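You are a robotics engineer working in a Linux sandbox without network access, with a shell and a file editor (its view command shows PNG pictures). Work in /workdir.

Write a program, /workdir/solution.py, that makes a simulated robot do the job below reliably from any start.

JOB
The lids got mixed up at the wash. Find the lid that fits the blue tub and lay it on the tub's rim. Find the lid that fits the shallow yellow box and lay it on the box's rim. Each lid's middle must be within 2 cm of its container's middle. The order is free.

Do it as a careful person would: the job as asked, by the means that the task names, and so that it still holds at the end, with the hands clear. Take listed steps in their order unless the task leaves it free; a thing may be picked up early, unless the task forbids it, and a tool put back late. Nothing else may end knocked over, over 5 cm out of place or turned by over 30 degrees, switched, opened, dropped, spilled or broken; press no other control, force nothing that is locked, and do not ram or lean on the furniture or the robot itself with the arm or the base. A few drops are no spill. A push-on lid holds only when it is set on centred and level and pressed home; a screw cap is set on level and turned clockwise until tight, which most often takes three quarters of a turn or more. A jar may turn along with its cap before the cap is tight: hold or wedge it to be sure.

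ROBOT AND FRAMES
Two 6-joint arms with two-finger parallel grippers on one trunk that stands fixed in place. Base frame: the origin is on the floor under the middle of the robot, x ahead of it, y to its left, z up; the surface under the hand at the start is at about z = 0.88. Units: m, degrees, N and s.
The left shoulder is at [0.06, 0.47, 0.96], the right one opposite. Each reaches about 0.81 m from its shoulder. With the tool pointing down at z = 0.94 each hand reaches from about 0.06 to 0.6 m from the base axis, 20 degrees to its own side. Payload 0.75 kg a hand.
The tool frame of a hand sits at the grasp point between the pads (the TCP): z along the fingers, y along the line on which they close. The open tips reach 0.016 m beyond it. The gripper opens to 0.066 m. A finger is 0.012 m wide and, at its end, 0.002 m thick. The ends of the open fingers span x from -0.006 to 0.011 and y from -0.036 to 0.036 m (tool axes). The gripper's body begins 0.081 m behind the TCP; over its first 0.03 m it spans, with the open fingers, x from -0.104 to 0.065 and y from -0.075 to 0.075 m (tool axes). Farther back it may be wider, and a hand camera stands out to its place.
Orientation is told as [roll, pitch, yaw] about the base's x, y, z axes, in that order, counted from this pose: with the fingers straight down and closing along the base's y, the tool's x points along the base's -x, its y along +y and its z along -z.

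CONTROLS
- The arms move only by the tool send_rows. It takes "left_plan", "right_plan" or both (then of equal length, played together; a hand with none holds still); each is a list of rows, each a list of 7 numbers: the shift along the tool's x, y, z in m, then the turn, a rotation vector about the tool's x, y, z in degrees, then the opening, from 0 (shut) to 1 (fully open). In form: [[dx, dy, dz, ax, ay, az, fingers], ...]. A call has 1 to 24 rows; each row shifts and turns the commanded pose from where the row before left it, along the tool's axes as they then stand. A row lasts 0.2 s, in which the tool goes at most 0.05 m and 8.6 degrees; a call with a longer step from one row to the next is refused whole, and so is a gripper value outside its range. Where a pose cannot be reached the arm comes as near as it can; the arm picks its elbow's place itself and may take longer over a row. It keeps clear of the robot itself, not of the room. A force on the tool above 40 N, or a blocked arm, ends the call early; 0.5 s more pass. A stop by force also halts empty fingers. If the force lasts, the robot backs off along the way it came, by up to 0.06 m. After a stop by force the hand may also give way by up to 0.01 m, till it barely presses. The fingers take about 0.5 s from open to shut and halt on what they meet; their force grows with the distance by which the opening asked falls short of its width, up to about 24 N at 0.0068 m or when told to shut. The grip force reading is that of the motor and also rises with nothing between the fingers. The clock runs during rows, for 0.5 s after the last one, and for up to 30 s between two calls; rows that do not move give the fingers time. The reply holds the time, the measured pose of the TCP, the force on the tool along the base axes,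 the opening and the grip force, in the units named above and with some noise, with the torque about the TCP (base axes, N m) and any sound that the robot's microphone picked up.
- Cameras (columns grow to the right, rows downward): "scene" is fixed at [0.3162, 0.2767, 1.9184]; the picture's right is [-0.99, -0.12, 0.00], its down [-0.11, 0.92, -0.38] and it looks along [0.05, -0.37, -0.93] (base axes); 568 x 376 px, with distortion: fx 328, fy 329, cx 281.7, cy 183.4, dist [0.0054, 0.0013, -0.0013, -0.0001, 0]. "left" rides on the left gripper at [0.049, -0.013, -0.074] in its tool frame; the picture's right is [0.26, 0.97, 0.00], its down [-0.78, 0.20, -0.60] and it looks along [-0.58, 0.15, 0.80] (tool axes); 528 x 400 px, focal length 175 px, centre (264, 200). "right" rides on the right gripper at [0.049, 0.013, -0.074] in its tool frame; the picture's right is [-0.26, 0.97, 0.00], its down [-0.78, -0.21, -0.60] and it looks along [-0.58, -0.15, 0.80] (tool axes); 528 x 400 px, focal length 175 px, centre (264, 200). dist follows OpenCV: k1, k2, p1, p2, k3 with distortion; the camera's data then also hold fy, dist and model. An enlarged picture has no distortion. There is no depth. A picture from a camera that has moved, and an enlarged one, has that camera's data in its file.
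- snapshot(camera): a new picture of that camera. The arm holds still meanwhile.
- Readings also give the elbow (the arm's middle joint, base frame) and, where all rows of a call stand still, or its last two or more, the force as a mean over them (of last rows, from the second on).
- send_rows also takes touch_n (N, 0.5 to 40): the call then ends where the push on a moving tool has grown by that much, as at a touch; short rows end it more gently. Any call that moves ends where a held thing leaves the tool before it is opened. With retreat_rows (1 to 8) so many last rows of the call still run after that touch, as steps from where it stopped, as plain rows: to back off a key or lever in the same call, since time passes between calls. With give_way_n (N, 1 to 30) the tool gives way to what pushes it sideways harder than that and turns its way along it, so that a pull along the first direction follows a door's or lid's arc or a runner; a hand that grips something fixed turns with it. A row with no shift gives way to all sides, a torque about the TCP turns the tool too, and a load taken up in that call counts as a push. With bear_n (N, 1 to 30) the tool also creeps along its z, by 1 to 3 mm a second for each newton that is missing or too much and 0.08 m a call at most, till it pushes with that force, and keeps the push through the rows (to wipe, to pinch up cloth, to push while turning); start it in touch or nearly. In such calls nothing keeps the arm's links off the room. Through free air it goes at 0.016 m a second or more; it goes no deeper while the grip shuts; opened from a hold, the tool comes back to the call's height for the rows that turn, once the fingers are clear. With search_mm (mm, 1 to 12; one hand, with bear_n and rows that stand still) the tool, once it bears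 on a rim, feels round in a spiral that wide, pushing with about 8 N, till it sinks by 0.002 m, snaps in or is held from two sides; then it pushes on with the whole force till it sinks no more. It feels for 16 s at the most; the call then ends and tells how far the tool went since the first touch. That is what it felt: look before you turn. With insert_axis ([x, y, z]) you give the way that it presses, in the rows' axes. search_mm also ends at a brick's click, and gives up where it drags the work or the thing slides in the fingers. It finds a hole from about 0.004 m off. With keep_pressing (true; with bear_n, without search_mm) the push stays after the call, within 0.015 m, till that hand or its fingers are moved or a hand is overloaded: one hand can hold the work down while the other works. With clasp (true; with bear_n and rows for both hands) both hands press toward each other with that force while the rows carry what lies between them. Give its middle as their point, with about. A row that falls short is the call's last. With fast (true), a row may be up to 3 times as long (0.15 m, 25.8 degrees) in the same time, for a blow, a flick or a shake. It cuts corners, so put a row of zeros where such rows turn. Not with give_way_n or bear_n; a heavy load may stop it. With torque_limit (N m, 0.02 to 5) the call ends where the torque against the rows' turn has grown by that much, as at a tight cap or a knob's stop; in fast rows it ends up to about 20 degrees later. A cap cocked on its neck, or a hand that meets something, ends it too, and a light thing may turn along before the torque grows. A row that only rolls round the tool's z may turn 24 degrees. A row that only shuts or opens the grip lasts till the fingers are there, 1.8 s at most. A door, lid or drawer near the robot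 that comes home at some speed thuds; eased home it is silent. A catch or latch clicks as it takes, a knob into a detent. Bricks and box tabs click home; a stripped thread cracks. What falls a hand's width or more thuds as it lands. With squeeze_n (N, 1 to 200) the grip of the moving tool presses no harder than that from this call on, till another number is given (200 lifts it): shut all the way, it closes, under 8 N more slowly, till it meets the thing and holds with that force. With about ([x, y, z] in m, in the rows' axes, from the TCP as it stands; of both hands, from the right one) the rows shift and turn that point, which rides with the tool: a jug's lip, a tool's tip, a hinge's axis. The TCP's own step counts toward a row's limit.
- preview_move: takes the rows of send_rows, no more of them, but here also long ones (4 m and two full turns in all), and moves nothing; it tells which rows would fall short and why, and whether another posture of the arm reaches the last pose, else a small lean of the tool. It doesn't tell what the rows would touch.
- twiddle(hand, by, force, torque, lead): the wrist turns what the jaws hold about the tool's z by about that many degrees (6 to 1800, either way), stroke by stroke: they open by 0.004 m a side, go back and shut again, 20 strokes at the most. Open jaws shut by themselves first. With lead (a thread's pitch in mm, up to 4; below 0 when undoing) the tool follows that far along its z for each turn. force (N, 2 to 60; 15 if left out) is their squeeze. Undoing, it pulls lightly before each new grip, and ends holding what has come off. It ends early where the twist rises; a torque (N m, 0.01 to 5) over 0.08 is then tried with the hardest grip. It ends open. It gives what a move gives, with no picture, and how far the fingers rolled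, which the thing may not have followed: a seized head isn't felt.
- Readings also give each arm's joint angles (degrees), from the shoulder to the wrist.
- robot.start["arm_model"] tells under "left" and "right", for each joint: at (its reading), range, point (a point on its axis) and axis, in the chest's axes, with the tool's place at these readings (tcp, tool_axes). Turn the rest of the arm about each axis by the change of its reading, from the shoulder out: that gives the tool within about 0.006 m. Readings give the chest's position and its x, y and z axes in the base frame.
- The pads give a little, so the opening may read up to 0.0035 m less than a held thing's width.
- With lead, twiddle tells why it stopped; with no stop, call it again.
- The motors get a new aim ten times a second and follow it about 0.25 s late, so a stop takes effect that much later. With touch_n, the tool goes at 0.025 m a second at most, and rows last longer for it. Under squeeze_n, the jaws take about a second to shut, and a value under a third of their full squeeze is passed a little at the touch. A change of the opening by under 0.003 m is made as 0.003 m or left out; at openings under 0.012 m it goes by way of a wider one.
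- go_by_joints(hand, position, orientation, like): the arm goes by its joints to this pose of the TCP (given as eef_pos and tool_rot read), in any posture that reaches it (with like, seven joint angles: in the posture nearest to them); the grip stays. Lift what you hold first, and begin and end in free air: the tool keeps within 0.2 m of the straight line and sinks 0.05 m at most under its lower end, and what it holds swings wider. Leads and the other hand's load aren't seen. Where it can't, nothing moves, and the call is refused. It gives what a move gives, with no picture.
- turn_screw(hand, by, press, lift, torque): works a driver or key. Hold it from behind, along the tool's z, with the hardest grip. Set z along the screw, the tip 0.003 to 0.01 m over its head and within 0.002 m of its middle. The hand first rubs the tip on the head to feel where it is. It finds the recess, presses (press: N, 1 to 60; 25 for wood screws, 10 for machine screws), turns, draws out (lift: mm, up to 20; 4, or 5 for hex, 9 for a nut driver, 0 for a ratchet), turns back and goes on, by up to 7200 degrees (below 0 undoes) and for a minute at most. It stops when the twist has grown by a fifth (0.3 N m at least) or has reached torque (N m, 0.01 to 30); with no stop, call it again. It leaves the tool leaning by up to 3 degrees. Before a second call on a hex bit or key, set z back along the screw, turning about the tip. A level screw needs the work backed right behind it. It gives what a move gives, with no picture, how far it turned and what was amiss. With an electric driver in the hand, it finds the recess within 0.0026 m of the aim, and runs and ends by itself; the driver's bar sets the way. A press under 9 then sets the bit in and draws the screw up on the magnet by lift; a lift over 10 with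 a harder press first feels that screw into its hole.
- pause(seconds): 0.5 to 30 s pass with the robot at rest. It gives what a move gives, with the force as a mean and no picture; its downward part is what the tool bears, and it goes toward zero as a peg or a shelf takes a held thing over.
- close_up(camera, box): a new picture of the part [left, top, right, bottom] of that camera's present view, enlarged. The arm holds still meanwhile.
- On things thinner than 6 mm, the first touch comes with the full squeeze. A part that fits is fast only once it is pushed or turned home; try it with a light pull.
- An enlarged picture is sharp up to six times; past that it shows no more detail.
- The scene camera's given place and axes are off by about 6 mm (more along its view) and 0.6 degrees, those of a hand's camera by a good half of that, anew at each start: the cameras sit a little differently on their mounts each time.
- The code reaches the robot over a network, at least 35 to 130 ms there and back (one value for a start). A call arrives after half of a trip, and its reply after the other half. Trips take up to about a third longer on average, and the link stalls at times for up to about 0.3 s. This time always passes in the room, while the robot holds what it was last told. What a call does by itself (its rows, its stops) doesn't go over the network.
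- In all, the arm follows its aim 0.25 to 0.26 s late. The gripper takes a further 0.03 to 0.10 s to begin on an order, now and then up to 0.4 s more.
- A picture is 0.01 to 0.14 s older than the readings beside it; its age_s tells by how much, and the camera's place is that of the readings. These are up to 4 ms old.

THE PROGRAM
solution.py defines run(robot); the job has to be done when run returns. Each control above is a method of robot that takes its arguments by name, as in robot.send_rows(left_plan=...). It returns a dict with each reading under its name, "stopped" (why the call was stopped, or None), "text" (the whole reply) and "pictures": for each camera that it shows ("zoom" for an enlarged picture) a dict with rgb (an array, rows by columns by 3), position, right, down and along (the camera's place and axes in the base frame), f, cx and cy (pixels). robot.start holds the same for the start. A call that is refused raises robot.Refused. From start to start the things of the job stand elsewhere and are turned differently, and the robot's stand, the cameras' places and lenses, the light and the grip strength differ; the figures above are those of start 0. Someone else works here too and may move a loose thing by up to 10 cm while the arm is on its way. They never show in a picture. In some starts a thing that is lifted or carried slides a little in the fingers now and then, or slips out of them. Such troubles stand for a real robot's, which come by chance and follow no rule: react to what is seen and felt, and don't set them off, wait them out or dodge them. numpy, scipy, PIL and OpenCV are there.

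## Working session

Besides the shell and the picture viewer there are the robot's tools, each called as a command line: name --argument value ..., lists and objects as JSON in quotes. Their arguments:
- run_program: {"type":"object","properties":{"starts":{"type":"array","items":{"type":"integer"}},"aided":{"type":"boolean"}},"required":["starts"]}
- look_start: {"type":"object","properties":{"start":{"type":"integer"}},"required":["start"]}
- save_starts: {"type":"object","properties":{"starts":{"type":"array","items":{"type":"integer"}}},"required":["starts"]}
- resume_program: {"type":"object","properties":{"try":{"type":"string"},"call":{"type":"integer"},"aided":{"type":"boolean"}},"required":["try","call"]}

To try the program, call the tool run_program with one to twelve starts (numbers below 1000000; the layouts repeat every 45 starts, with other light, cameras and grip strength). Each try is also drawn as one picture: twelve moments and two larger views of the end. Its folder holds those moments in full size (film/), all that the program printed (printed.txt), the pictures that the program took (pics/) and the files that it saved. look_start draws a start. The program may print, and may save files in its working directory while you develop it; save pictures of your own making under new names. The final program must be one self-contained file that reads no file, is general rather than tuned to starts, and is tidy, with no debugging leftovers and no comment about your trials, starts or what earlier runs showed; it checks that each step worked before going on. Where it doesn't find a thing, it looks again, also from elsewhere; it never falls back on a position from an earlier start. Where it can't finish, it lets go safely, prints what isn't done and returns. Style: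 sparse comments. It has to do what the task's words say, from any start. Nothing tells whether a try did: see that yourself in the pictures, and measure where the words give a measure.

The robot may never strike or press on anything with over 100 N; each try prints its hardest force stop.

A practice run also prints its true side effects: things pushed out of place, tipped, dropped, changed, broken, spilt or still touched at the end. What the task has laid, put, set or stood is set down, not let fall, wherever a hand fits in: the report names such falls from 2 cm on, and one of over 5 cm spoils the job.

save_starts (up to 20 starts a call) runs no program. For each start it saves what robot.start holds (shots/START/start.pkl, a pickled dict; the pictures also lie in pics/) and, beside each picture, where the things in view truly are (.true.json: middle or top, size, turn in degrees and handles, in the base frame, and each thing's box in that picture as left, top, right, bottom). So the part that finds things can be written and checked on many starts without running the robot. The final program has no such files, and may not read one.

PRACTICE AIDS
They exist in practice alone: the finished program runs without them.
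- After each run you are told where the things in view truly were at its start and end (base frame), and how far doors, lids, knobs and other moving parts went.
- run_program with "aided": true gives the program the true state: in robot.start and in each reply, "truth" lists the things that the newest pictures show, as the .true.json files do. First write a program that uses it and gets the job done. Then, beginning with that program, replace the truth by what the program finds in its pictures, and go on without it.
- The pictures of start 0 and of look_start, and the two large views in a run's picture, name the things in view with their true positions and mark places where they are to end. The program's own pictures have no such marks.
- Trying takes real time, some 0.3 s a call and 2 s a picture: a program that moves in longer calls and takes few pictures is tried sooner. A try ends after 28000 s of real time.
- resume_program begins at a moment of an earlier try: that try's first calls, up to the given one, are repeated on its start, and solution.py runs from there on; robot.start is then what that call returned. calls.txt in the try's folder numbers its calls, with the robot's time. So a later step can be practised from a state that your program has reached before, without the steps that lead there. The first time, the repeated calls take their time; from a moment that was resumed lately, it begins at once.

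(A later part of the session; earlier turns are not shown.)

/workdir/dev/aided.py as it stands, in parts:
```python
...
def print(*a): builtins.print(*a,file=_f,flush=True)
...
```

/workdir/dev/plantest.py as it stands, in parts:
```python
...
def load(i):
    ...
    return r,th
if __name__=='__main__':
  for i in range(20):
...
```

```bash
cd /workdir; ls; ls dev runs | head -80; wc -l dev/*.py; cat dev/a_base.py dev/b_arm.py
```

```text
dev
pics
runs
shots
solution.py
start0
tmp
dev:
a_base.py
aided.py
b_arm.py
c_plan.py
cover.py
e1.py
e2.py
e3.py
lib0.py
mont.py
plantest.py

runs:
002_start1
003_start0
004_start0
005_start0
006_start1
006_start4
007_start1
008_start1
009_start10
009_start11
009_start12
009_start14
009_start19
009_start2
009_start3
009_start4
  119 dev/a_base.py
   91 dev/aided.py
  136 dev/b_arm.py
  187 dev/c_plan.py
   19 dev/cover.py
   25 dev/e1.py
   32 dev/e2.py
   17 dev/e3.py
   80 dev/lib0.py
   11 dev/mont.py
   25 dev/plantest.py
  742 total
"""Lay the fitting lids on the blue tub and on the yellow box.

A lid is wider than the jaws open, so it is pinched by its faces at an edge, laid on the rim
a little short so that the lower finger stays outside the wall, and then pushed to the middle.
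"""
import itertools
import warnings
from dataclasses import dataclass, replace

import cv2
import numpy as np
from scipy import ndimage
from scipy.spatial.transform import Rotation

TABLE = 0.88
UP = np.array([0.0, 0.0, 1.0])
TIP = 0.016
LID_THICKNESS = 0.008
FLANGE = 0.004
OVERHANG = 0.002
STAND_RADIUS = 0.05


class Trouble(Exception):
    """A step did not work out."""


def rot_y(degrees):
    c, s = np.cos(np.radians(degrees)), np.sin(np.radians(degrees))
    return np.array([[c, 0, s], [0, 1, 0], [-s, 0, c]])


def rot_z(degrees):
    c, s = np.cos(np.radians(degrees)), np.sin(np.radians(degrees))
    return np.array([[c, -s, 0], [s, c, 0], [0, 0, 1]])


def turn(vector):
    return Rotation.from_rotvec(vector).as_matrix()


def turn_vector(R):
    return Rotation.from_matrix(R).as_rotvec()


def heading(vector):
    return np.degrees(np.arctan2(vector[1], vector[0]))


def tool_axes(yaw, pitch, roll):
    """Fingers toward yaw and pitched below the level; at roll 0 the jaws close level."""
    return rot_z(yaw) @ rot_y(90 + pitch) @ rot_z(roll)


@dataclass(frozen=True)
class Pose:
    p: np.ndarray
    R: np.ndarray

    def __matmul__(self, other):
        return Pose(self.p + self.R @ other.p, self.R @ other.R)

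    def __add__(self, shift):
        return Pose(self.p + shift, self.R)

    def inverse(self):
        return Pose(-self.R.T @ self.p, self.R.T)

    def apply(self, points):
        return np.asarray(points) @ self.R.T + self.p

    def at_height(self, z):
        return self + UP * (z - self.p[2])

    def gap(self, other):
        """Distance in m and angle in degrees to another pose."""
        angle = np.degrees(np.linalg.norm(turn_vector(self.R.T @ other.R)))
        return np.linalg.norm(other.p - self.p), angle

    def line_to(self, other, step, angle_step):
        distance, angle = self.gap(other)
        count = int(max(1, np.ceil(distance / step), np.ceil(angle / angle_step)))
        vector = turn_vector(self.R.T @ other.R)
        return [Pose(self.p + (other.p - self.p) * k, self.R @ turn(vector * k))
                for k in np.arange(1, count + 1) / count]

    @property
    def yaw(self):
        return heading(self.R[:, 0])

    @property
    def tilt(self):
        return np.degrees(np.arccos(np.clip(self.R[2, 2], -1, 1)))

    def levelled(self):
        return Pose(self.p, rot_z(self.yaw))


@dataclass
class Thing:
    """A box-shaped thing. Its pose is the middle of its top, with x along its length."""
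    name: str
    colour: str
    length: float
    width: float
    height: float
    hollow: bool
    pose: Pose = None

    def half(self, side):
        """Distance from the middle to a side; sides count quarter turns from +x."""
        return (self.length, self.width)[side % 2] / 2


def lid_for(container):
    return Thing('lid of the ' + container.name, container.colour, container.length + 2 * OVERHANG,
                 container.width + 2 * OVERHANG, FLANGE, False)


class Arm:
    """Kinematics and straight moves of one arm, with the joints' friction lag fed forward."""
    JOINTS = [0, 1, 3, 4, 5, 6]
    LAG = np.array([0.25, 0.85, 0.55, 0.3, 0.35, 0.3])
    FINGERS_DOWN = np.diag([-1.0, 1.0, -1.0])

    def __init__(self, robot, side, readings):
        self.robot, self.side, self.readings = robot, side, readings
        model = robot.start['arm_model'][side]
        points = np.array(model['point']) + robot.start['chest position']
        tcp = np.array(model['tcp']) + robot.start['chest position']
        self.sign = -1 if side == 'left' else 1
        self.limits = np.array(model['range'])[self.JOINTS]
        self.shoulder = points[1]
        upper = points[3] - points[1]
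        self.upper = np.linalg.norm(upper)
        self.fore = np.linalg.norm(points[5] - points[3])
        self.hand = np.linalg.norm(tcp - points[5])
        outward = rot_z(self.sign * model['at'][0])[:, 0]
        self.crook = np.degrees(np.arctan2(upper @ outward, upper[2])) - model['at'][1]
        self.opening = 1.0
        self.sag = np.array([0.0, -0.7, -0.35, 0.0, 0.0, 0.0])
        self.command = self.forward(self.joints + self.sag)

    @property
    def pose(self):
        R = Rotation.from_euler('xyz', self.readings[self.side + '_tool_rot'], degrees=True).as_matrix()
        return Pose(np.array(self.readings[self.side + '_eef_pos']), R @ self.FINGERS_DOWN)

    @property
    def joints(self):
        return np.array(self.readings[self.side + '_joint angles'])[self.JOINTS]

    @property
    def width(self):
        return self.readings[self.side + '_gripper_width']

    def elbow(self, q):
        return self.shoulder + rot_z(self.sign * q[0]) @ rot_y(q[1] + self.crook)[:, 2] * self.upper

    def forward(self, q):
        fore = rot_z(self.sign * q[0]) @ rot_y(q[1] + q[2])
        R = fore @ rot_z(self.sign * q[3]) @ rot_y(q[4]) @ rot_z(self.sign * q[5])
        return Pose(self.elbow(q) + fore[:, 2] * self.fore + R[:, 2] * self.hand, R)

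    def solve(self, pose, bend):
        """Joint angles for a pose with the wrist bent to the given side, ranges aside."""
        wrist = pose.p - self.hand * pose.R[:, 2] - self.shoulder
        cosine = (wrist @ wrist - self.upper ** 2 - self.fore ** 2) / (2 * self.upper * self.fore)
        fold = np.arccos(np.clip(cosine, -1, 1))
        lean = np.arctan2(np.hypot(*wrist[:2]), wrist[2]) - np.arctan2(
            self.fore * np.sin(fold), self.upper + self.fore * np.cos(fold))
        swing, lift, fold = heading(wrist), np.degrees(lean) - self.crook, np.degrees(fold) + self.crook
        M = (rot_z(swing) @ rot_y(lift + fold)).T @ pose.R
        return np.array([self.sign * swing, lift, fold, self.sign * heading(bend * M[:2, 2]),
                         bend * np.degrees(np.arccos(np.clip(M[2, 2], -1, 1))),
                         self.sign * heading(bend * M[2, :2] * [-1, 1])])

    def slack(self, q):
        """Degrees left to the nearest joint stop, stretched or folded elbow, or straight wrist."""
        stops = np.minimum(q - self.limits[:, 0], self.limits[:, 1] - q).min()
        return min(stops, q[2] - self.crook - 18, 168 - q[2], abs(q[4]) - 14, 115 - abs(q[0]))

    def path_slack(self, poses, bend):
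        """The least slack on straight moves through the poses."""
        line = poses[:1] + [pose for a, b in zip(poses, poses[1:]) for pose in a.line_to(b, 0.03, 6)]
        q = np.array([self.solve(pose, bend) for pose in line])
        if len(q) > 1 and np.abs(np.diff(q, axis=0)).max() > 60:
            return -90.0
        return min(self.slack(row) for row in q)

    @property
    def bend(self):
        return 1 if self.joints[4] >= 0 else -1

    def note(self, reply):
        self.readings.update(reply)
        if reply['stopped'] or any('out of reach' in key for key in reply):
            self.command = self.forward(self.joints + self.sag)
            raise Trouble(f"the {self.side} arm stopped: {reply['stopped'] or 'out of reach'}")

    def swing_to(self, pose, bend):
        """Change posture through free air."""
        q = self.solve(pose, bend)
        with warnings.catch_warnings():
            warnings.simplefilter('ignore')
            angles = Rotation.from_matrix(pose.R @ self.FINGERS_DOWN).as_euler('xyz', degrees=True)
        reply = self.robot.go_by_joints(hand=self.side, position=pose.p.tolist(), orientation=angles.tolist(),
                                        like=np.insert(q, 2, 0).tolist())
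        self.command = pose
        self.note(reply)

    def send(self, rows):
        for first in range(0, len(rows), 24):
            self.note(self.robot.send_rows(**{self.side + '_plan': rows[first:first + 24]}))

    def move(self, goal, step=0.03):
        bend = self.bend
        q = self.solve(self.pose, bend)
        lag = self.solve(self.command, bend) - q - self.sag
        line = self.pose.line_to(goal, step, 200 * step)
        swiftest = np.abs(np.diff([q] + [self.solve(pose, bend) for pose in line], axis=0)).max()
        if swiftest > 12:
            step *= max(0.25, 12 / swiftest)
            line = self.pose.line_to(goal, step, 200 * step)
        rows, travel = [], np.zeros(6)
        for pose in line:
            change = (self.solve(pose, bend) - q + 180) % 360 - 180
            q = q + change
            lag = np.clip(lag + change * 2.5, np.minimum(lag, -self.LAG), np.maximum(lag, self.LAG))
            travel = np.where(travel * change > 0, travel + change, change)
            for aim in self.command.line_to(self.forward(q + self.sag + lag), 0.048, 8.4):
                row = self.command.inverse() @ aim
                rows.append([*row.p.tolist(), *np.degrees(turn_vector(row.R)).tolist(), self.opening])
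                self.command = aim
        self.send(rows)
        if self.bend == bend:
            seen = self.solve(self.command, bend) - self.solve(self.pose, bend) - self.LAG * np.sign(travel)
            self.sag += np.where(np.abs(travel) > 1, 0.6, 0) * np.clip(seen - self.sag, -2, 2)

    def reach(self, goal, step=0.03, within=0.0015):
        """Move, and correct by the readings until the tool is there."""
        for _ in range(5):
            self.move(goal, step)
            distance, angle = self.pose.gap(goal)
            if distance < within and angle < 0.8:
                return
        if distance > 0.012:
            raise Trouble(f'the {self.side} hand does not get to its goal')

    def set_jaws(self, opening, rows=1):
        stages = np.linspace(self.opening, opening, rows + 1)[1:]
        self.opening = float(opening)
        self.send([[0, 0, 0, 0, 0, 0, float(stage)] for stage in stages])
```

```bash
cd /workdir; cat dev/c_plan.py dev/aided.py
```

```text
# The hand as balls (x, y, z, radius) in the tool frame: rail, camera, bracket, motor, wrist, finger roots.
HAND = np.array(
    [(x, y, -0.087, 0.012) for x in (-0.012, 0.012) for y in (-0.064, -0.04, 0.04, 0.064)]
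    + [(0.052, 0, -0.077, 0.025), (-0.045, 0, -0.1, 0.025), (-0.087, 0, -0.118, 0.028)]
    + [(0, 0, -0.11, 0.036), (0, 0, -0.15, 0.038), (0, 0, -0.2, 0.045)]
    + [(x, y, -0.05, 0.014) for x in (-0.016, 0.016) for y in (-0.04, 0.04)])
BACK_OFF = 0.04
SURVEY_RISE = 0.06
CARRY_RISE = 0.1
SWING_RISE = 0.045
PUSH_RISE = 0.13


def obstacles(things, lifted=None):
    """Upright prisms (pose of the top, half sizes, rounding, depth); a raised thing has a stand under it."""
    prisms = []
    for thing in things:
        top = thing.pose.levelled()
        depth = thing.height if thing.hollow else LID_THICKNESS
        if thing is not lifted:
            prisms.append((top, np.array([thing.half(0), thing.half(1)]), 0, depth))
        if top.p[2] - depth > TABLE + 0.03:
            radius = thing.half(0) - 0.005 if thing.hollow else STAND_RADIUS
            prisms.append((top + -UP * depth, np.zeros(2), radius, 1))
    return prisms


def clearance(tool, prisms):
    points, radii = tool.apply(HAND[:, :3]), HAND[:, 3]
    least = (points[:, 2] - radii).min() - TABLE
    for top, half, rounding, depth in prisms:
        local = (points - top.p) @ top.R
        beside = np.linalg.norm(np.maximum(np.abs(local[:, :2]) - half, 0), axis=1) - rounding
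        above = np.maximum(local[:, 2], -depth - local[:, 2])
        least = min(least, (np.hypot(np.maximum(beside, 0), np.maximum(above, 0)) - radii).min())
    return least


def backed_off(tool, distance=BACK_OFF):
    return tool + -distance * rot_z(heading(tool.R[:, 2]))[:, 0]


def crowding(gap):
    return 6 * max(0, 1 - gap / 0.035) ** 2


def straining(slack):
    return 4 * max(0, 1 - slack / 20) ** 2


def tipped(pose, downhill, hinge, degrees):
    """The pose tilted toward a heading of its own frame, about a line through its point hinge."""
    axis = Pose(hinge, rot_z(downhill))
    return pose @ axis @ Pose(np.zeros(3), rot_y(degrees)) @ axis.inverse()


def take_pose(lid, grip):
    """The tool's pose for the pinch. The lid gets tipped on its stand, which keeps the hand's rail high."""
    inward = grip.R[:, 2]
    lever = STAND_RADIUS - grip.p @ inward
    tilt = min(8, np.degrees(0.015 / lever))
    return tipped(lid.pose.levelled(), heading(inward), inward * STAND_RADIUS - UP * LID_THICKNESS, tilt) @ grip


def lay_pose(container, lid, grip, side, end):
    """The lid's pose at release: far edge on the rim, and short enough for the lower finger to pass the wall.

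    grip is the tool in the lid's frame, side the gripped side, and end (0 or 1) the way round.
    """
    outward = rot_z(90 * side)[:, 0]
    tips = grip.apply([[-0.006, 0, TIP], [0.009, 0, TIP]]) @ outward
    short = container.half(side) - tips.min() + 0.005
    flat = Pose(container.pose.p + UP * FLANGE, rot_z(container.pose.yaw + 180 * end))
    flat = flat + flat.R @ outward * short
    for tilt in range(3, 19):
        pose = tipped(flat, 90 * side + 180, -outward * lid.half(side) - UP * FLANGE, tilt)
        if clearance(pose @ grip, []) > 0.016:
            break
    return pose


@dataclass
class Grasp:
    arm: Arm
    bend: int
    grip: Pose
    side: int
    end: int
    cost: float


def edge_grips(lid):
    """Pinches at the lid's edges whose lower finger misses the stand: (side, tool in the lid's frame, cost)."""
    for side, slant, roll in itertools.product(range(4), range(-40, 41, 10), (-90, 90)):
        reach = lid.half(side + 1) - 0.022
        for along in np.linspace(-reach, reach, 2 * int(reach / 0.015) + 1):
            free = STAND_RADIUS + 0.003
            depth = min(0.02, lid.half(side) - np.sqrt(max(0, free ** 2 - max(0, abs(along) - 0.008) ** 2)))
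            if depth > 0.016:
                R = tool_axes(90 * side + 180 + slant, 0, roll)
                tip = rot_z(90 * side) @ [lid.half(side) - depth, along, -LID_THICKNESS / 2]
                cost = (slant / 25) ** 2 + (along / reach) ** 2
                yield side, Pose(tip - R[:, 2] * TIP, R), cost


def carry_height(things):
    return max(thing.pose.p[2] for thing in things) + CARRY_RISE


def carried(tool, height):
    """The tool raised and levelled."""
    return Pose(tool.p, tool_axes(heading(tool.R[:, 2]), 0, np.copysign(90, tool.R[2, 1]))).at_height(height)


def plan_grasp(arms, lid, container, others):
    """The arm, pinch and way round with the most room at both ends of the carry."""
    prisms = obstacles(others + [container, lid])
    later = obstacles(others + [container, lid], lifted=lid)
    height = carry_height(others + [container, lid])
    options = []
    for side, grip, cost in edge_grips(lid):
        take = take_pose(lid, grip)
        ways = [(arm, bend) for arm in arms for bend in (1, -1) if arm.slack(arm.solve(take, bend)) > 2]
        if not ways:
            continue
        gap = min(clearance(take, prisms), clearance(backed_off(take), prisms))
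        if gap < 0.006:
            continue
        # Close to the robot the counter is least likely to be cluttered.
        cost += crowding(gap) + 10 * max(0, np.hypot(*backed_off(take, 0.09).p[:2]) - 0.45)
        for end in (0, 1):
            give = lay_pose(container, lid, grip, side, end) @ grip
            for arm, bend in ways:
                slack = min(arm.slack(arm.solve(pose, bend)) for pose in (take, give))
                if slack > 2:
                    gap = min(clearance(give, later), clearance(backed_off(give), later))
                    if gap > 0.006:
                        total = cost + crowding(gap) + 0.7 * (arm.sign * grip.R[2, 1] < 0)
                        options.append((total + straining(slack), Grasp(arm, bend, grip, side, end, total), take, give))
    best = None
    for bound, grasp, take, give in sorted(options, key=lambda option: option[0]):
        if best and bound >= best.cost:
            break
        ready = backed_off(take)
        path = [carried(ready, height + SWING_RISE), ready, take, carried(take, height),
                carried(give, height), give, backed_off(give), carried(backed_off(give), height + SWING_RISE)]
        slack = grasp.arm.path_slack(path, grasp.bend)
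        grasp.cost += straining(slack)
        if slack > 2 and (best is None or grasp.cost < best.cost):
            best = grasp
    return best


@dataclass
class Push:
    arm: Arm
    bend: int
    start: Pose
    finish: Pose
    cost: float


def plan_push(arms, start, finish, things):
    """Shut fingers, pointing steeply down, whose leading edge goes from one point to another."""
    prisms = obstacles(things)
    way = (finish - start) / np.linalg.norm(finish - start)
    outline = np.array([[-0.009, 0, 0.003], [0.011, 0, 0.003], [0.001, -0.005, 0.003], [0.001, 0.005, 0.003]])
    options = []
    for pitch, slant, roll in itertools.product((60, 72, 85), (0, -40, 40, -90, 90, 180), (0, 90, -90, 180)):
        if slant == 180 and pitch < 72:
            continue
        R = tool_axes(heading(way) + slant, pitch, roll)
        edge = max(outline @ R.T, key=lambda point: point @ way)
        ends = [Pose(start - edge, R), Pose(finish - edge, R)]
        gap = min(clearance(pose, prisms) for pose in ends)
        for arm, bend in itertools.product(arms, (1, -1)):
            slack = min(arm.slack(arm.solve(pose, bend)) for pose in [ends[0] + UP * PUSH_RISE] + ends)
            if slack > 2 and gap > 0.006:
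                cost = (straining(slack) + crowding(gap) + ((pitch - 68) / 15) ** 2 + abs(slant) / 60
                        + 0.3 * (roll % 180 != 0) + 0.5 * arms.index(arm))
                options.append(Push(arm, bend, *ends, cost))
    for push in sorted(options, key=lambda option: option.cost):
        if push.arm.path_slack([push.start + UP * PUSH_RISE, push.start, push.finish], push.bend) > 2:
            return push
    return None


import pickle,builtins
_f=open('log.txt','w')
def print(*a): builtins.print(*a,file=_f,flush=True)
np.set_printoptions(precision=4,suppress=True,linewidth=160)
def project(c,P):
    d=np.atleast_2d(P)-c['position']; z=d@c['along']
    return np.stack([c['cx']+c['f']*(d@c['right'])/z,c['cy']+c.get('fy',c['f'])*(d@c['down'])/z],-1)
class Job:
    def __init__(s,robot):
        s.robot=robot; s.rd=dict(robot.start); s.arms=[Arm(robot,h,s.rd) for h in('left','right')]
        tub=Thing('blue tub','blue',.14,.1,.056,True); box=Thing('yellow food box','yellow',.22,.15,.031,True)
        s.things=[tub,lid_for(tub),box,lid_for(box)]; s.scene=robot.start['pictures']['scene']; s.log=[]; s.T={}
        s.truth(robot.start)
    def truth(s,rep):
        for x in rep['truth']: s.T[x['name']]=x
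        for t,n in zip(s.things,['blue tub','blue tub lid','yellow food box','yellow food box lid']):
            x=s.T[n]; t.true=x
            new=Pose(np.array([*x['centre'][:2],x['centre'][2]+x['size'][2]/2]),rot_z(x['yaw']+(90 if 'yellow' in n else 0)))
            if t.pose is not None and t.hollow and new.gap(t.pose)[0]>0.008: print('MOVED',n,t.pose.p,new.p,t.pose.yaw,new.yaw,s.rd['t'])
            t.pose=new
    def keep(s,rep,c,tag):
        s.truth(rep); pic=dict(rep['pictures'][c]); pic['rgb']=cv2.imencode('.png',pic['rgb'])[1]
        s.log.append(dict(tag=tag,pic=pic,truth=dict(s.T),seen=[x['name'] for x in rep['truth']],rd={k:v for k,v in s.rd.items() if k.startswith(('left_','right_'))}))
    def zoom(s,t,tag,m=0.045):
        uv=project(s.scene,t.pose.apply([[a*(t.half(0)+m),b*(t.half(1)+m),0] for a in(-1,1) for b in(-1,1)]))
        H,W=s.scene['rgb'].shape[:2]
        b=np.clip([*uv.min(0),*uv.max(0)],0,[W,H,W,H])
        s.keep(s.robot.close_up(camera='scene',box=[int(x) for x in b]),'zoom',t.colour+' '+tag)
    def snap(s,c,tag): s.keep(s.robot.snapshot(camera=c),c,tag)
    def park(s,arm):
        arm.swing_to(arm.forward(np.array([-35,-45,105,0,70,0.])),1)
    def say(s,tag,lid,c):
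        d=c.pose.inverse()@lid.pose
        print(tag,'t',s.rd['t'],'lid',lid.true['centre'],'tilt',lid.true['tilt'],'rel mm',(d.p*1000).round(),'yaw',round((d.yaw+90)%180-90))
    def cover(s,c,lid):
        others=[t for t in s.things if t is not c and t is not lid]
        s.zoom(lid,'lid'); s.zoom(c,'pot')
        g=plan_grasp(s.arms,lid,c,others); arm=g.arm; h=carry_height(s.things)
        take=take_pose(lid,g.grip); ready=backed_off(take); s.log.append(dict(tag=c.colour+' plan',arm=arm.side,grip=(g.grip.p,g.grip.R),side=g.side))
        print('==',c.name,arm.side,g.bend,'grip',g.grip.p,'yaw',heading(take.R[:,2]))
        arm.swing_to(carried(ready,h+SWING_RISE),g.bend)
        arm.reach(ready+UP*SURVEY_RISE); s.snap(arm.side,c.colour+' survey')
        take=take_pose(lid,g.grip); ready=backed_off(take)
        arm.reach(ready); s.snap(arm.side,c.colour+' ready')
        arm.reach(take,0.01); s.snap(arm.side,c.colour+' take')
        arm.set_jaws(0.25,4); arm.set_jaws(0); print('width',arm.width)
        arm.move(take+UP*0.02,0.01); arm.reach(carried(take,h))
        s.zoom(replace(lid,pose=arm.pose@g.grip.inverse()),'held'); s.snap(arm.side,c.colour+' heldcam')
        exp=arm.pose@g.grip.inverse(); print('held: true-expected',((lid.pose.p-exp.p)*1000).round(1),'yaw',round((lid.pose.yaw-exp.yaw+90)%180-90,1),'tilt',lid.true['tilt'],round(exp.tilt,1),'w',arm.width)
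        goal=lay_pose(c,lid,g.grip,g.side,g.end)
        arm.reach(carried(goal@g.grip,h)); s.zoom(c,'high',0.08)
        for up in (0.04,0.012,0):
            goal=lay_pose(c,lid,g.grip,g.side,g.end)
            if up==0.04: arm.reach(goal@g.grip+UP*up)
            else:
                exp=arm.pose@g.grip.inverse(); dy=(exp.yaw-lid.pose.yaw+90)%180-90
                print('   err',((lid.pose.p-exp.p)*1000).round(1),round(-dy,1),'tilt',lid.true['tilt'],round(exp.tilt,1),'w',arm.width)
                tgt=Pose(goal.p+exp.p-lid.pose.p+UP*up,rot_z(dy)@goal.R)@g.grip
                arm.reach(tgt,0.01)
            s.zoom(c,'over%d'%(up*1000),0.055)
            if up==0.012: s.snap(arm.side,c.colour+' overcam')
        s.say('down',lid,c)
        arm.set_jaws(0.55 if goal.tilt<5 else 1,5)
        arm.move(backed_off(arm.pose),0.01); arm.move(carried(arm.pose,h+SWING_RISE)); arm.set_jaws(1)
        s.zoom(c,'laid',0.055); s.say('laid',lid,c)
        side=(g.side+2*g.end)%4; d=c.pose.inverse()@lid.pose
        out=lid.half(side)+d.p@rot_z(90*side)[:,0]
        o=c.pose.R@rot_z(90*side)[:,0]; mid=c.pose.p+UP*0.002
        P=plan_push([arm]+[a for a in s.arms if a is not arm],mid+o*(out+0.025),mid+o*lid.half(side),others+[c]); parm=P.arm
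        print('push',parm.side,P.bend,round(P.cost,1))
        if parm is not arm: s.park(arm)
        parm.swing_to(P.start+UP*PUSH_RISE,P.bend); parm.set_jaws(0); parm.reach(P.start); s.snap(parm.side,c.colour+' pushcam')
        for k in range(3):
            d=(lid.pose.p-c.pose.p)@o
            if k and d<0.002: break
            parm.move(P.finish if k==0 else parm.pose+-o*(d+0.001),0.005); s.zoom(c,'pushing',0.055); s.say('pushed',lid,c)
        parm.move(P.start,0.015); parm.move(P.start+UP*PUSH_RISE); s.park(parm); parm.set_jaws(1)
        s.zoom(c,'done',0.055); s.say('done',lid,c)
_note=Arm.note
def note(self,reply):
    if reply['stopped'] or any('out of reach' in key for key in reply): print('NOTE',reply['stopped'],[(k,v) for k,v in reply.items() if 'reach' in k],reply[self.side+'_joint angles'],reply[self.side+'_eef_pos'],'cmd',self.solve(self.command,self.bend),'sag',self.sag)
    _note(self,reply)
Arm.note=note
def run(robot):
    j=Job(robot)
    try:
        for a in j.arms: j.park(a)
        j.snap('scene','overview')
        j.cover(*j.things[:2]); j.cover(*j.things[2:])
    finally:
        pickle.dump(j.log,open('log.pkl','wb'))
```

```bash
cd /workdir; for s in 10 14 3 19; do echo "#### $s"; cat runs/009_start$s/log.txt; done; ls runs/009_start3 runs/009_start3/film
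```

```text
#### 10
== blue tub left -1 grip [-0.0445 -0.0474 -0.004 ] yaw -70.00000000000003
width 0.0068
held: true-expected [ 0.9 -0.5  6.4] yaw 0.9 tilt 6 0.2 w 0.0068
   err [ 0.6 -2.8  4.6] 2.1 tilt 12 12.4 w 0.0068
   err [ 0.8 -2.1  5.2] 1.4 tilt 11 11.8 w 0.0068
down t 45.2 lid [0.355, 0.097, 0.948] tilt 8 rel mm [  2. -24.  16.] yaw 0
laid t 52.7 lid [0.355, 0.099, 0.939] tilt 3 rel mm [  0. -25.   7.] yaw 0
push left 1 0.1
pushed t 63.2 lid [0.374, 0.085, 0.936] tilt 0 rel mm [-2. -1.  4.] yaw 1
done t 70.1 lid [0.375, 0.085, 0.936] tilt 0 rel mm [-2. -1.  4.] yaw 1
== yellow food box right -1 grip [ 0.0205  0.072  -0.004 ] yaw 70.00000000000001
width 0.0029
held: true-expected [ 8.5  2.9 13.7] yaw 15.2 tilt 4 0.2 w 0.0029
   err [ 29.4  -0.1 -21.9] 19.0 tilt 7 3.2 w 0.0029
   err [ 34.6  -3.8 -22.2] 19.5 tilt 7 3.1 w 0.0029
NOTE None [('right hand out of reach, approached as far as the arm can', 'row 1 (row 1: joint 5 at its end (1 is at the shoulder); short by 0.008 m and 1.0 degrees)')] [66.2, 49.4, 0.0, 47.5, 94.9, -104.2, 7.2] [0.4434, -0.0777, 1.0633] cmd [  67.1071   52.4068   42.8337   94.3667 -107.1286    6.187 ] sag [ 0.0507 -0.5948 -1.4143 -0.3304 -0.7329 -0.538 ]
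#### 14
== blue tub left -1 grip [ 0.0678  0.0328 -0.004 ] yaw 10.000000000000016
width 0.007
held: true-expected [-0.1  4.5  1.1] yaw 0.3 tilt 2 0.2 w 0.0067
   err [16.8  4.8 -4.2] 2.2 tilt 11 10.2 w 0.0067
   err [15.3  4.1 -4.1] 1.4 tilt 11 10.1 w 0.0067
down t 39.8 lid [0.344, 0.09, 0.95] tilt 10 rel mm [-21.  -1.  18.] yaw 0
laid t 46.6 lid [0.344, 0.092, 0.938] tilt 2 rel mm [-23.  -1.   6.] yaw 0
push left 1 0.1
pushed t 58.5 lid [0.346, 0.074, 0.938] tilt 2 rel mm [-5. -1.  6.] yaw -1
pushed t 59.5 lid [0.347, 0.067, 0.936] tilt 0 rel mm [ 2. -1.  4.] yaw -1
done t 66.8 lid [0.346, 0.067, 0.936] tilt 0 rel mm [ 2. -2.  4.] yaw -1
== yellow food box right 1 grip [ 0.0655 -0.072  -0.004 ] yaw -70.00000000000004
width 0.0076
held: true-expected [  2.5  -1.9 -11.2] yaw -1.2 tilt 3 0.1 w 0.007
   err [  3.  -13.4   3.2] -5.0 tilt 3 2.4 w 0.007
NOTE None [('right hand out of reach, approached as far as the arm can', 'row 4 (row 4: joint 4 at its end (1 is at the shoulder); short by 0.009 m and 2.0 degrees)')] [26.7, -5.2, 0.0, 139.1, -174.7, 41.4, -93.0] [0.4652, -0.2797, 1.0473] cmd [  25.1844   -3.6297  139.5166 -179.6255   43.5906  -89.1661] sag [-0.0367 -0.8946 -0.5733  0.0445  0.1877 -0.1338]
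#### 3
== blue tub left -1 grip [ 0.0683  0.0178 -0.004 ] yaw 10.000000000000012
width 0.0066
held: true-expected [ 1.4 -2.1 -5.4] yaw -0.9 tilt 6 0.4 w 0.0066
   err [-16.   -5.9  20.7] -2.2 tilt 8 10.4 w 0.0066
   err [-11.7  -4.9  20.1] -1.1 tilt 7 10.0 w 0.0066
down t 36.6 lid [0.368, 0.005, 0.947] tilt 7 rel mm [-23.  -1.  15.] yaw 0
laid t 42.7 lid [0.368, 0.005, 0.938] tilt 2 rel mm [-23.  -1.   6.] yaw 0
push left 1 0.1
pushed t 54.1 lid [0.375, -0.021, 0.936] tilt 0 rel mm [ 2. -2.  4.] yaw 0
done t 60.7 lid [0.375, -0.021, 0.936] tilt 0 rel mm [ 2. -2.  4.] yaw 0
== yellow food box right 1 grip [ 0.0655 -0.072  -0.004 ] yaw -70.00000000000004
width 0.0074
held: true-expected [  4.1   3.5 -10.5] yaw 0.9 tilt 2 0.2 w 0.0069
   err [-9.3 -6.4 -7. ] -0.1 tilt 5 3.1 w 0.0068
   err [-8.2 -7.6 -7. ] -0.2 tilt 5 2.9 w 0.0068
down t 91.9 lid [0.536, -0.219, 1.026] tilt 3 rel mm [ -1. -24.   8.] yaw 0
MOVED yellow food box [ 0.56   -0.22    1.0215] [ 0.53   -0.247   1.0215] -90.00000000000001 -98.00000000000003 97.4
laid t 97.4 lid [0.51, -0.261, 1.026] tilt 0 rel mm [ 17. -18.   8.] yaw -9
push right 1 0.1
pushed t 108.8 lid [0.524, -0.261, 1.025] tilt 1 rel mm [16. -5.  7.] yaw -5
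pushed t 109.8 lid [0.529, -0.26, 1.024] tilt 1 rel mm [14.  0.  6.] yaw -2
done t 116.6 lid [0.529, -0.26, 1.024] tilt 1 rel mm [14.  0.  6.] yaw -2
#### 19
== blue tub right -1 grip [ 0.05    0.0483 -0.004 ] yaw 90.0
width 0.0029
held: true-expected [-3.5  0.2  7.1] yaw -0.1 tilt 3 0.2 w 0.0029
   err [ 14.7  -3.9 -15.9] -2.1 tilt 13 10.9 w 0.0029
   err [ 14.8  -4.2 -15.5] -2.0 tilt 13 10.8 w 0.0029
down t 39.5 lid [0.476, -0.021, 0.947] tilt 12 rel mm [-0. 21. 15.] yaw 0
laid t 45.6 lid [0.476, -0.023, 0.939] tilt 3 rel mm [-2. 22.  7.] yaw 0
push right 1 0.1
pushed t 55.6 lid [0.494, -0.017, 0.936] tilt 0 rel mm [-2.  3.  4.] yaw 0
pushed t 56.5 lid [0.498, -0.016, 0.936] tilt 0 rel mm [-3. -1.  4.] yaw 0
done t 63.4 lid [0.498, -0.016, 0.936] tilt 0 rel mm [-3. -1.  4.] yaw 0
== yellow food box right 1 grip [ 0.0928 -0.0728 -0.004 ] yaw -80.00000000000004
width 0.008
held: true-expected [  4.8   3.4 -20.1] yaw 0.9 tilt 4 0.2 w 0.0068
   err [-13.2 -12.1  -2.4] 0.1 tilt 5 3.0 w 0.0068
   err [-11.3 -14.6  -3.5] 0.1 tilt 4 2.9 w 0.0068
down t 96.9 lid [0.538, -0.268, 1.029] tilt 4 rel mm [  0. -24.  11.] yaw 1
MOVED yellow food box [ 0.562  -0.268   1.0215] [ 0.546  -0.291   1.0215] -91.0 -104.0 103.4
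laid t 103.4 lid [0.523, -0.281, 1.065] tilt 32 rel mm [ -4. -25.  47.] yaw -3
push right 1 0.1
pushed t 115.8 lid [0.538, -0.303, 1.025] tilt 2 rel mm [14. -5.  7.] yaw -1
pushed t 116.9 lid [0.542, -0.304, 1.024] tilt 1 rel mm [14. -1.  6.] yaw -1
done t 123.4 lid [0.542, -0.304, 1.024] tilt 1 rel mm [14. -1.  6.] yaw -1
runs/009_start3:
calls.txt
film
film.png
log.pkl
log.txt
pics
printed.txt
solution.py

runs/009_start3/film:
00_0s.png
01_9s.png
02_20s.png
03_32s.png
04_42s.png
05_54s.png
06_60s.png
07_71s.png
08_82s.png
09_94s.png
10_106s.png
11_117s.png
```

```bash
cd /workdir; cat dev/mont.py; cat runs/009_start3/calls.txt | tail -42 | cut -c1-200; python - <<'E'
import pickle
for s in (3,19):
    L=pickle.load(open(f'runs/009_start{s}/log.pkl','rb'))
    print([(i,x['tag']) for i,x in enumerate(L)])
E
```

```text
import sys,glob
from PIL import Image,ImageDraw
d=glob.glob(f'/workdir/runs/{sys.argv[1]}_*')[0]
fs=[f for f in sorted(glob.glob(d+'/pics/*.png')) if '/000_' not in f]
sel=eval(sys.argv[2]) if len(sys.argv)>2 else range(len(fs))
print(len(fs),'pictures')
fs=[fs[i] for i in sel]; nc=int(sys.argv[3]) if len(sys.argv)>3 else 3; sc=float(sys.argv[4]) if len(sys.argv)>4 else 1
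W=Image.new('RGB',(568*nc,400*((len(fs)+nc-1)//nc)))
for j,f in enumerate(fs):
    W.paste(Image.open(f),(568*(j%nc),400*(j//nc))); ImageDraw.Draw(W).text((568*(j%nc)+3,400*(j//nc)+3),f.split('/')[-1],fill=(255,0,0))
W.resize((int(W.width*sc),int(W.height*sc)),Image.LANCZOS).save('/workdir/tmp/a.png')
80 76.5 s send_rows
81 76.5 s close_up
82 76.6 s snapshot
83 81.6 s send_rows
84 82.3 s send_rows
85 83.1 s send_rows
86 83.1 s close_up
87 84.1 s send_rows
88 84.8 s send_rows
89 85.6 s send_rows
90 86.3 s send_rows
91 86.4 s close_up
92 87.6 s send_rows
93 88.3 s send_rows
94 89.3 s send_rows
95 89.3 s close_up
96 89.4 s snapshot
97 90.4 s send_rows
98 91.1 s send_rows
99 91.9 s send_rows
100 91.9 s close_up
101 93.7 s send_rows
102 95.1 s send_rows
103 96.4 s send_rows
104 97.4 s send_rows
105 97.4 s close_up
106 101.0 s go_by_joints
107 102.1 s send_rows
108 103.7 s send_rows
109 104.7 s send_rows
110 105.4 s send_rows
111 106.2 s send_rows
112 106.4 s snapshot
113 108.8 s send_rows
114 108.8 s close_up
115 109.8 s send_rows
116 109.8 s close_up
117 111.2 s send_rows
118 112.8 s send_rows
119 115.0 s go_by_joints
120 116.6 s send_rows
121 116.6 s close_up
[(0, 'overview'), (1, 'blue lid'), (2, 'blue pot'), (3, 'blue plan'), (4, 'blue survey'), (5, 'blue ready'), (6, 'blue take'), (7, 'blue held'), (8, 'blue heldcam'), (9, 'blue high'), (10, 'blue over40'), (11, 'blue over12'), (12, 'blue overcam'), (13, 'blue over0'), (14, 'blue laid'), (15, 'blue pushcam'), (16, 'blue pushing'), (17, 'blue done'), (18, 'yellow lid'), (19, 'yellow pot'), (20, 'yellow plan'), (21, 'yellow survey'), (22, 'yellow ready'), (23, 'yellow take'), (24, 'yellow held'), (25, 'yellow heldcam'), (26, 'yellow high'), (27, 'yellow over40'), (28, 'yellow over12'), (29, 'yellow overcam'), (30, 'yellow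 over0'), (31, 'yellow laid'), (32, 'yellow pushcam'), (33, 'yellow pushing'), (34, 'yellow pushing'), (35, 'yellow done')]
[(0, 'overview'), (1, 'blue lid'), (2, 'blue pot'), (3, 'blue plan'), (4, 'blue survey'), (5, 'blue ready'), (6, 'blue take'), (7, 'blue held'), (8, 'blue heldcam'), (9, 'blue high'), (10, 'blue over40'), (11, 'blue over12'), (12, 'blue overcam'), (13, 'blue over0'), (14, 'blue laid'), (15, 'blue pushcam'), (16, 'blue pushing'), (17, 'blue pushing'), (18, 'blue done'), (19, 'yellow lid'), (20, 'yellow pot'), (21, 'yellow plan'), (22, 'yellow survey'), (23, 'yellow ready'), (24, 'yellow take'), (25, 'yellow held'), (26, 'yellow heldcam'), (27, 'yellow high'), (28, 'yellow over40'), (29, 'yellow over12'), (30, 'yellow overcam'), (31, 'yellow over0'), (32, 'yellow laid'), (33, 'yellow pushcam'), (34, 'yellow pushing'), (35, 'yellow pushing'), (36, 'yellow done')]
```

View /workdir/runs/009_start3/film.png

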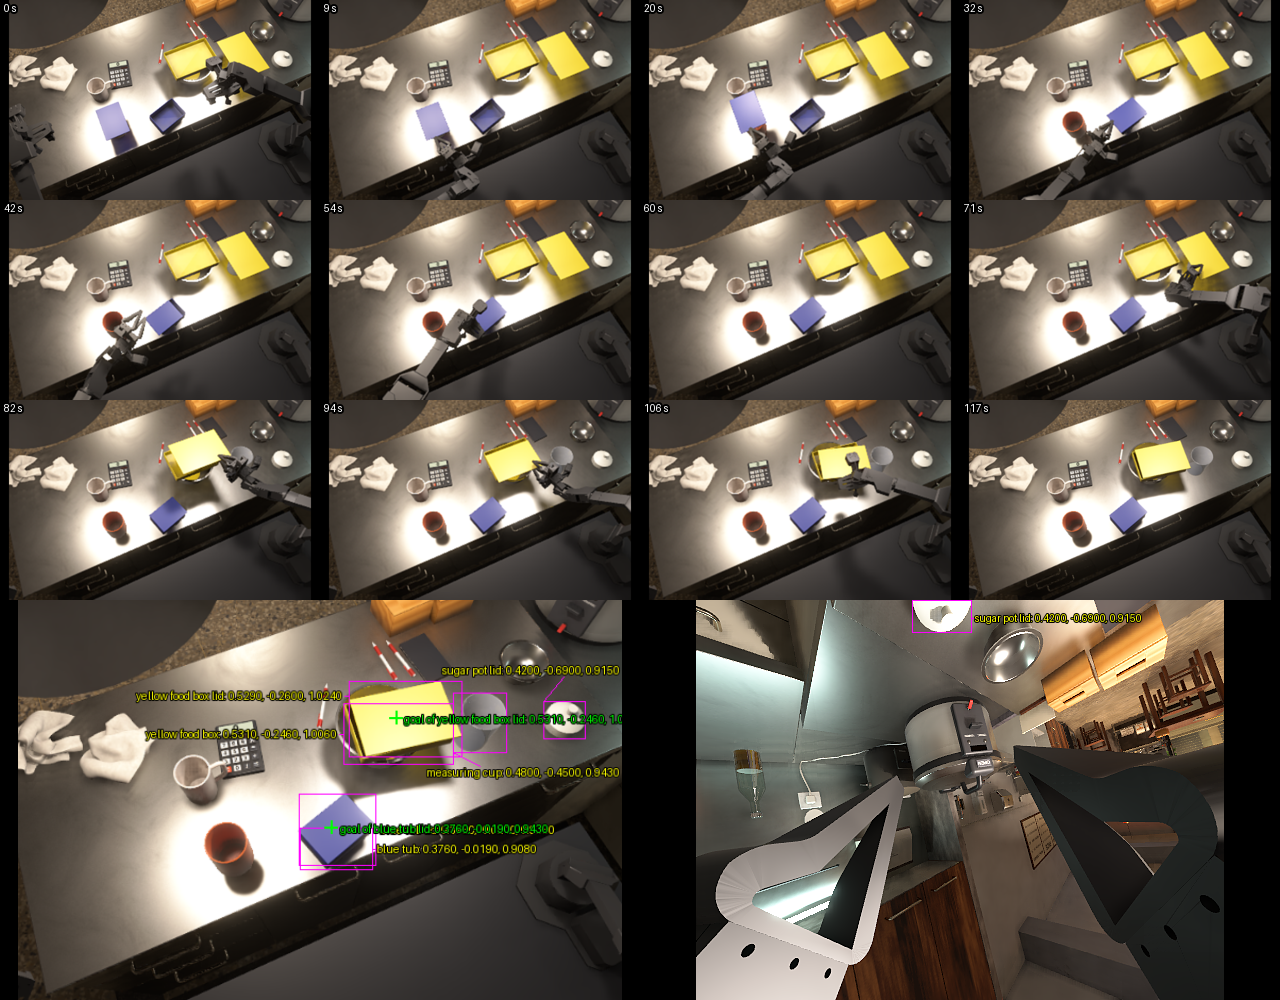

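```bash
cd /workdir; cat > dev/lm.py <<'E'
import sys,pickle,cv2,numpy as np
# usage: lm.py out cols scale run:tag[#k] ...
def load(run):
    L=pickle.load(open(f'/workdir/runs/{run}/log.pkl','rb'))
    for x in L:
        if 'pic' in x and x['pic']['rgb'].ndim<3: x['pic']['rgb']=cv2.imdecode(x['pic']['rgb'],1)
    return L
def montage(ims,labels,nc,sc,out='/workdir/tmp/a.png'):
    H=max(i.shape[0] for i in ims); W=max(i.shape[1] for i in ims)
    M=np.zeros((H*((len(ims)+nc-1)//nc),W*nc,3),np.uint8)
    for j,(im,l) in enumerate(zip(ims,labels)):
        y,x=H*(j//nc),W*(j%nc); M[y:y+im.shape[0],x:x+im.shape[1]]=im
        cv2.putText(M,l,(x+3,y+int(14/sc)),0,0.45/sc,(255,0,0),max(1,int(1/sc)),cv2.LINE_AA)
    M=cv2.resize(M,None,fx=sc,fy=sc,interpolation=cv2.INTER_AREA); cv2.imwrite(out,M[...,::-1])
if __name__=='__main__':
    ims,ls=[],[]; C={}
    for a in sys.argv[3:]:
        r,t=a.split(':'); k=0
        if '#' in t: t,k=t.split('#'); k=int(k)
        if r not in C: C[r]=load(r)
        x=[x for x in C[r] if x['tag']==t.replace('_',' ')][k]; ims.append(x['pic']['rgb']); ls.append(a)
    montage(ims,ls,int(sys.argv[1]),float(sys.argv[2]))
E
python dev/lm.py 3 0.9 009_start3:yellow_overcam 009_start3:yellow_over0 009_start3:yellow_laid 009_start19:yellow_overcam 009_start19:yellow_over0 009_start19:yellow_laid 009_start10:yellow_take 009_start10:yellow_heldcam 009_start10:yellow_held
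```

```text
(no output)
```

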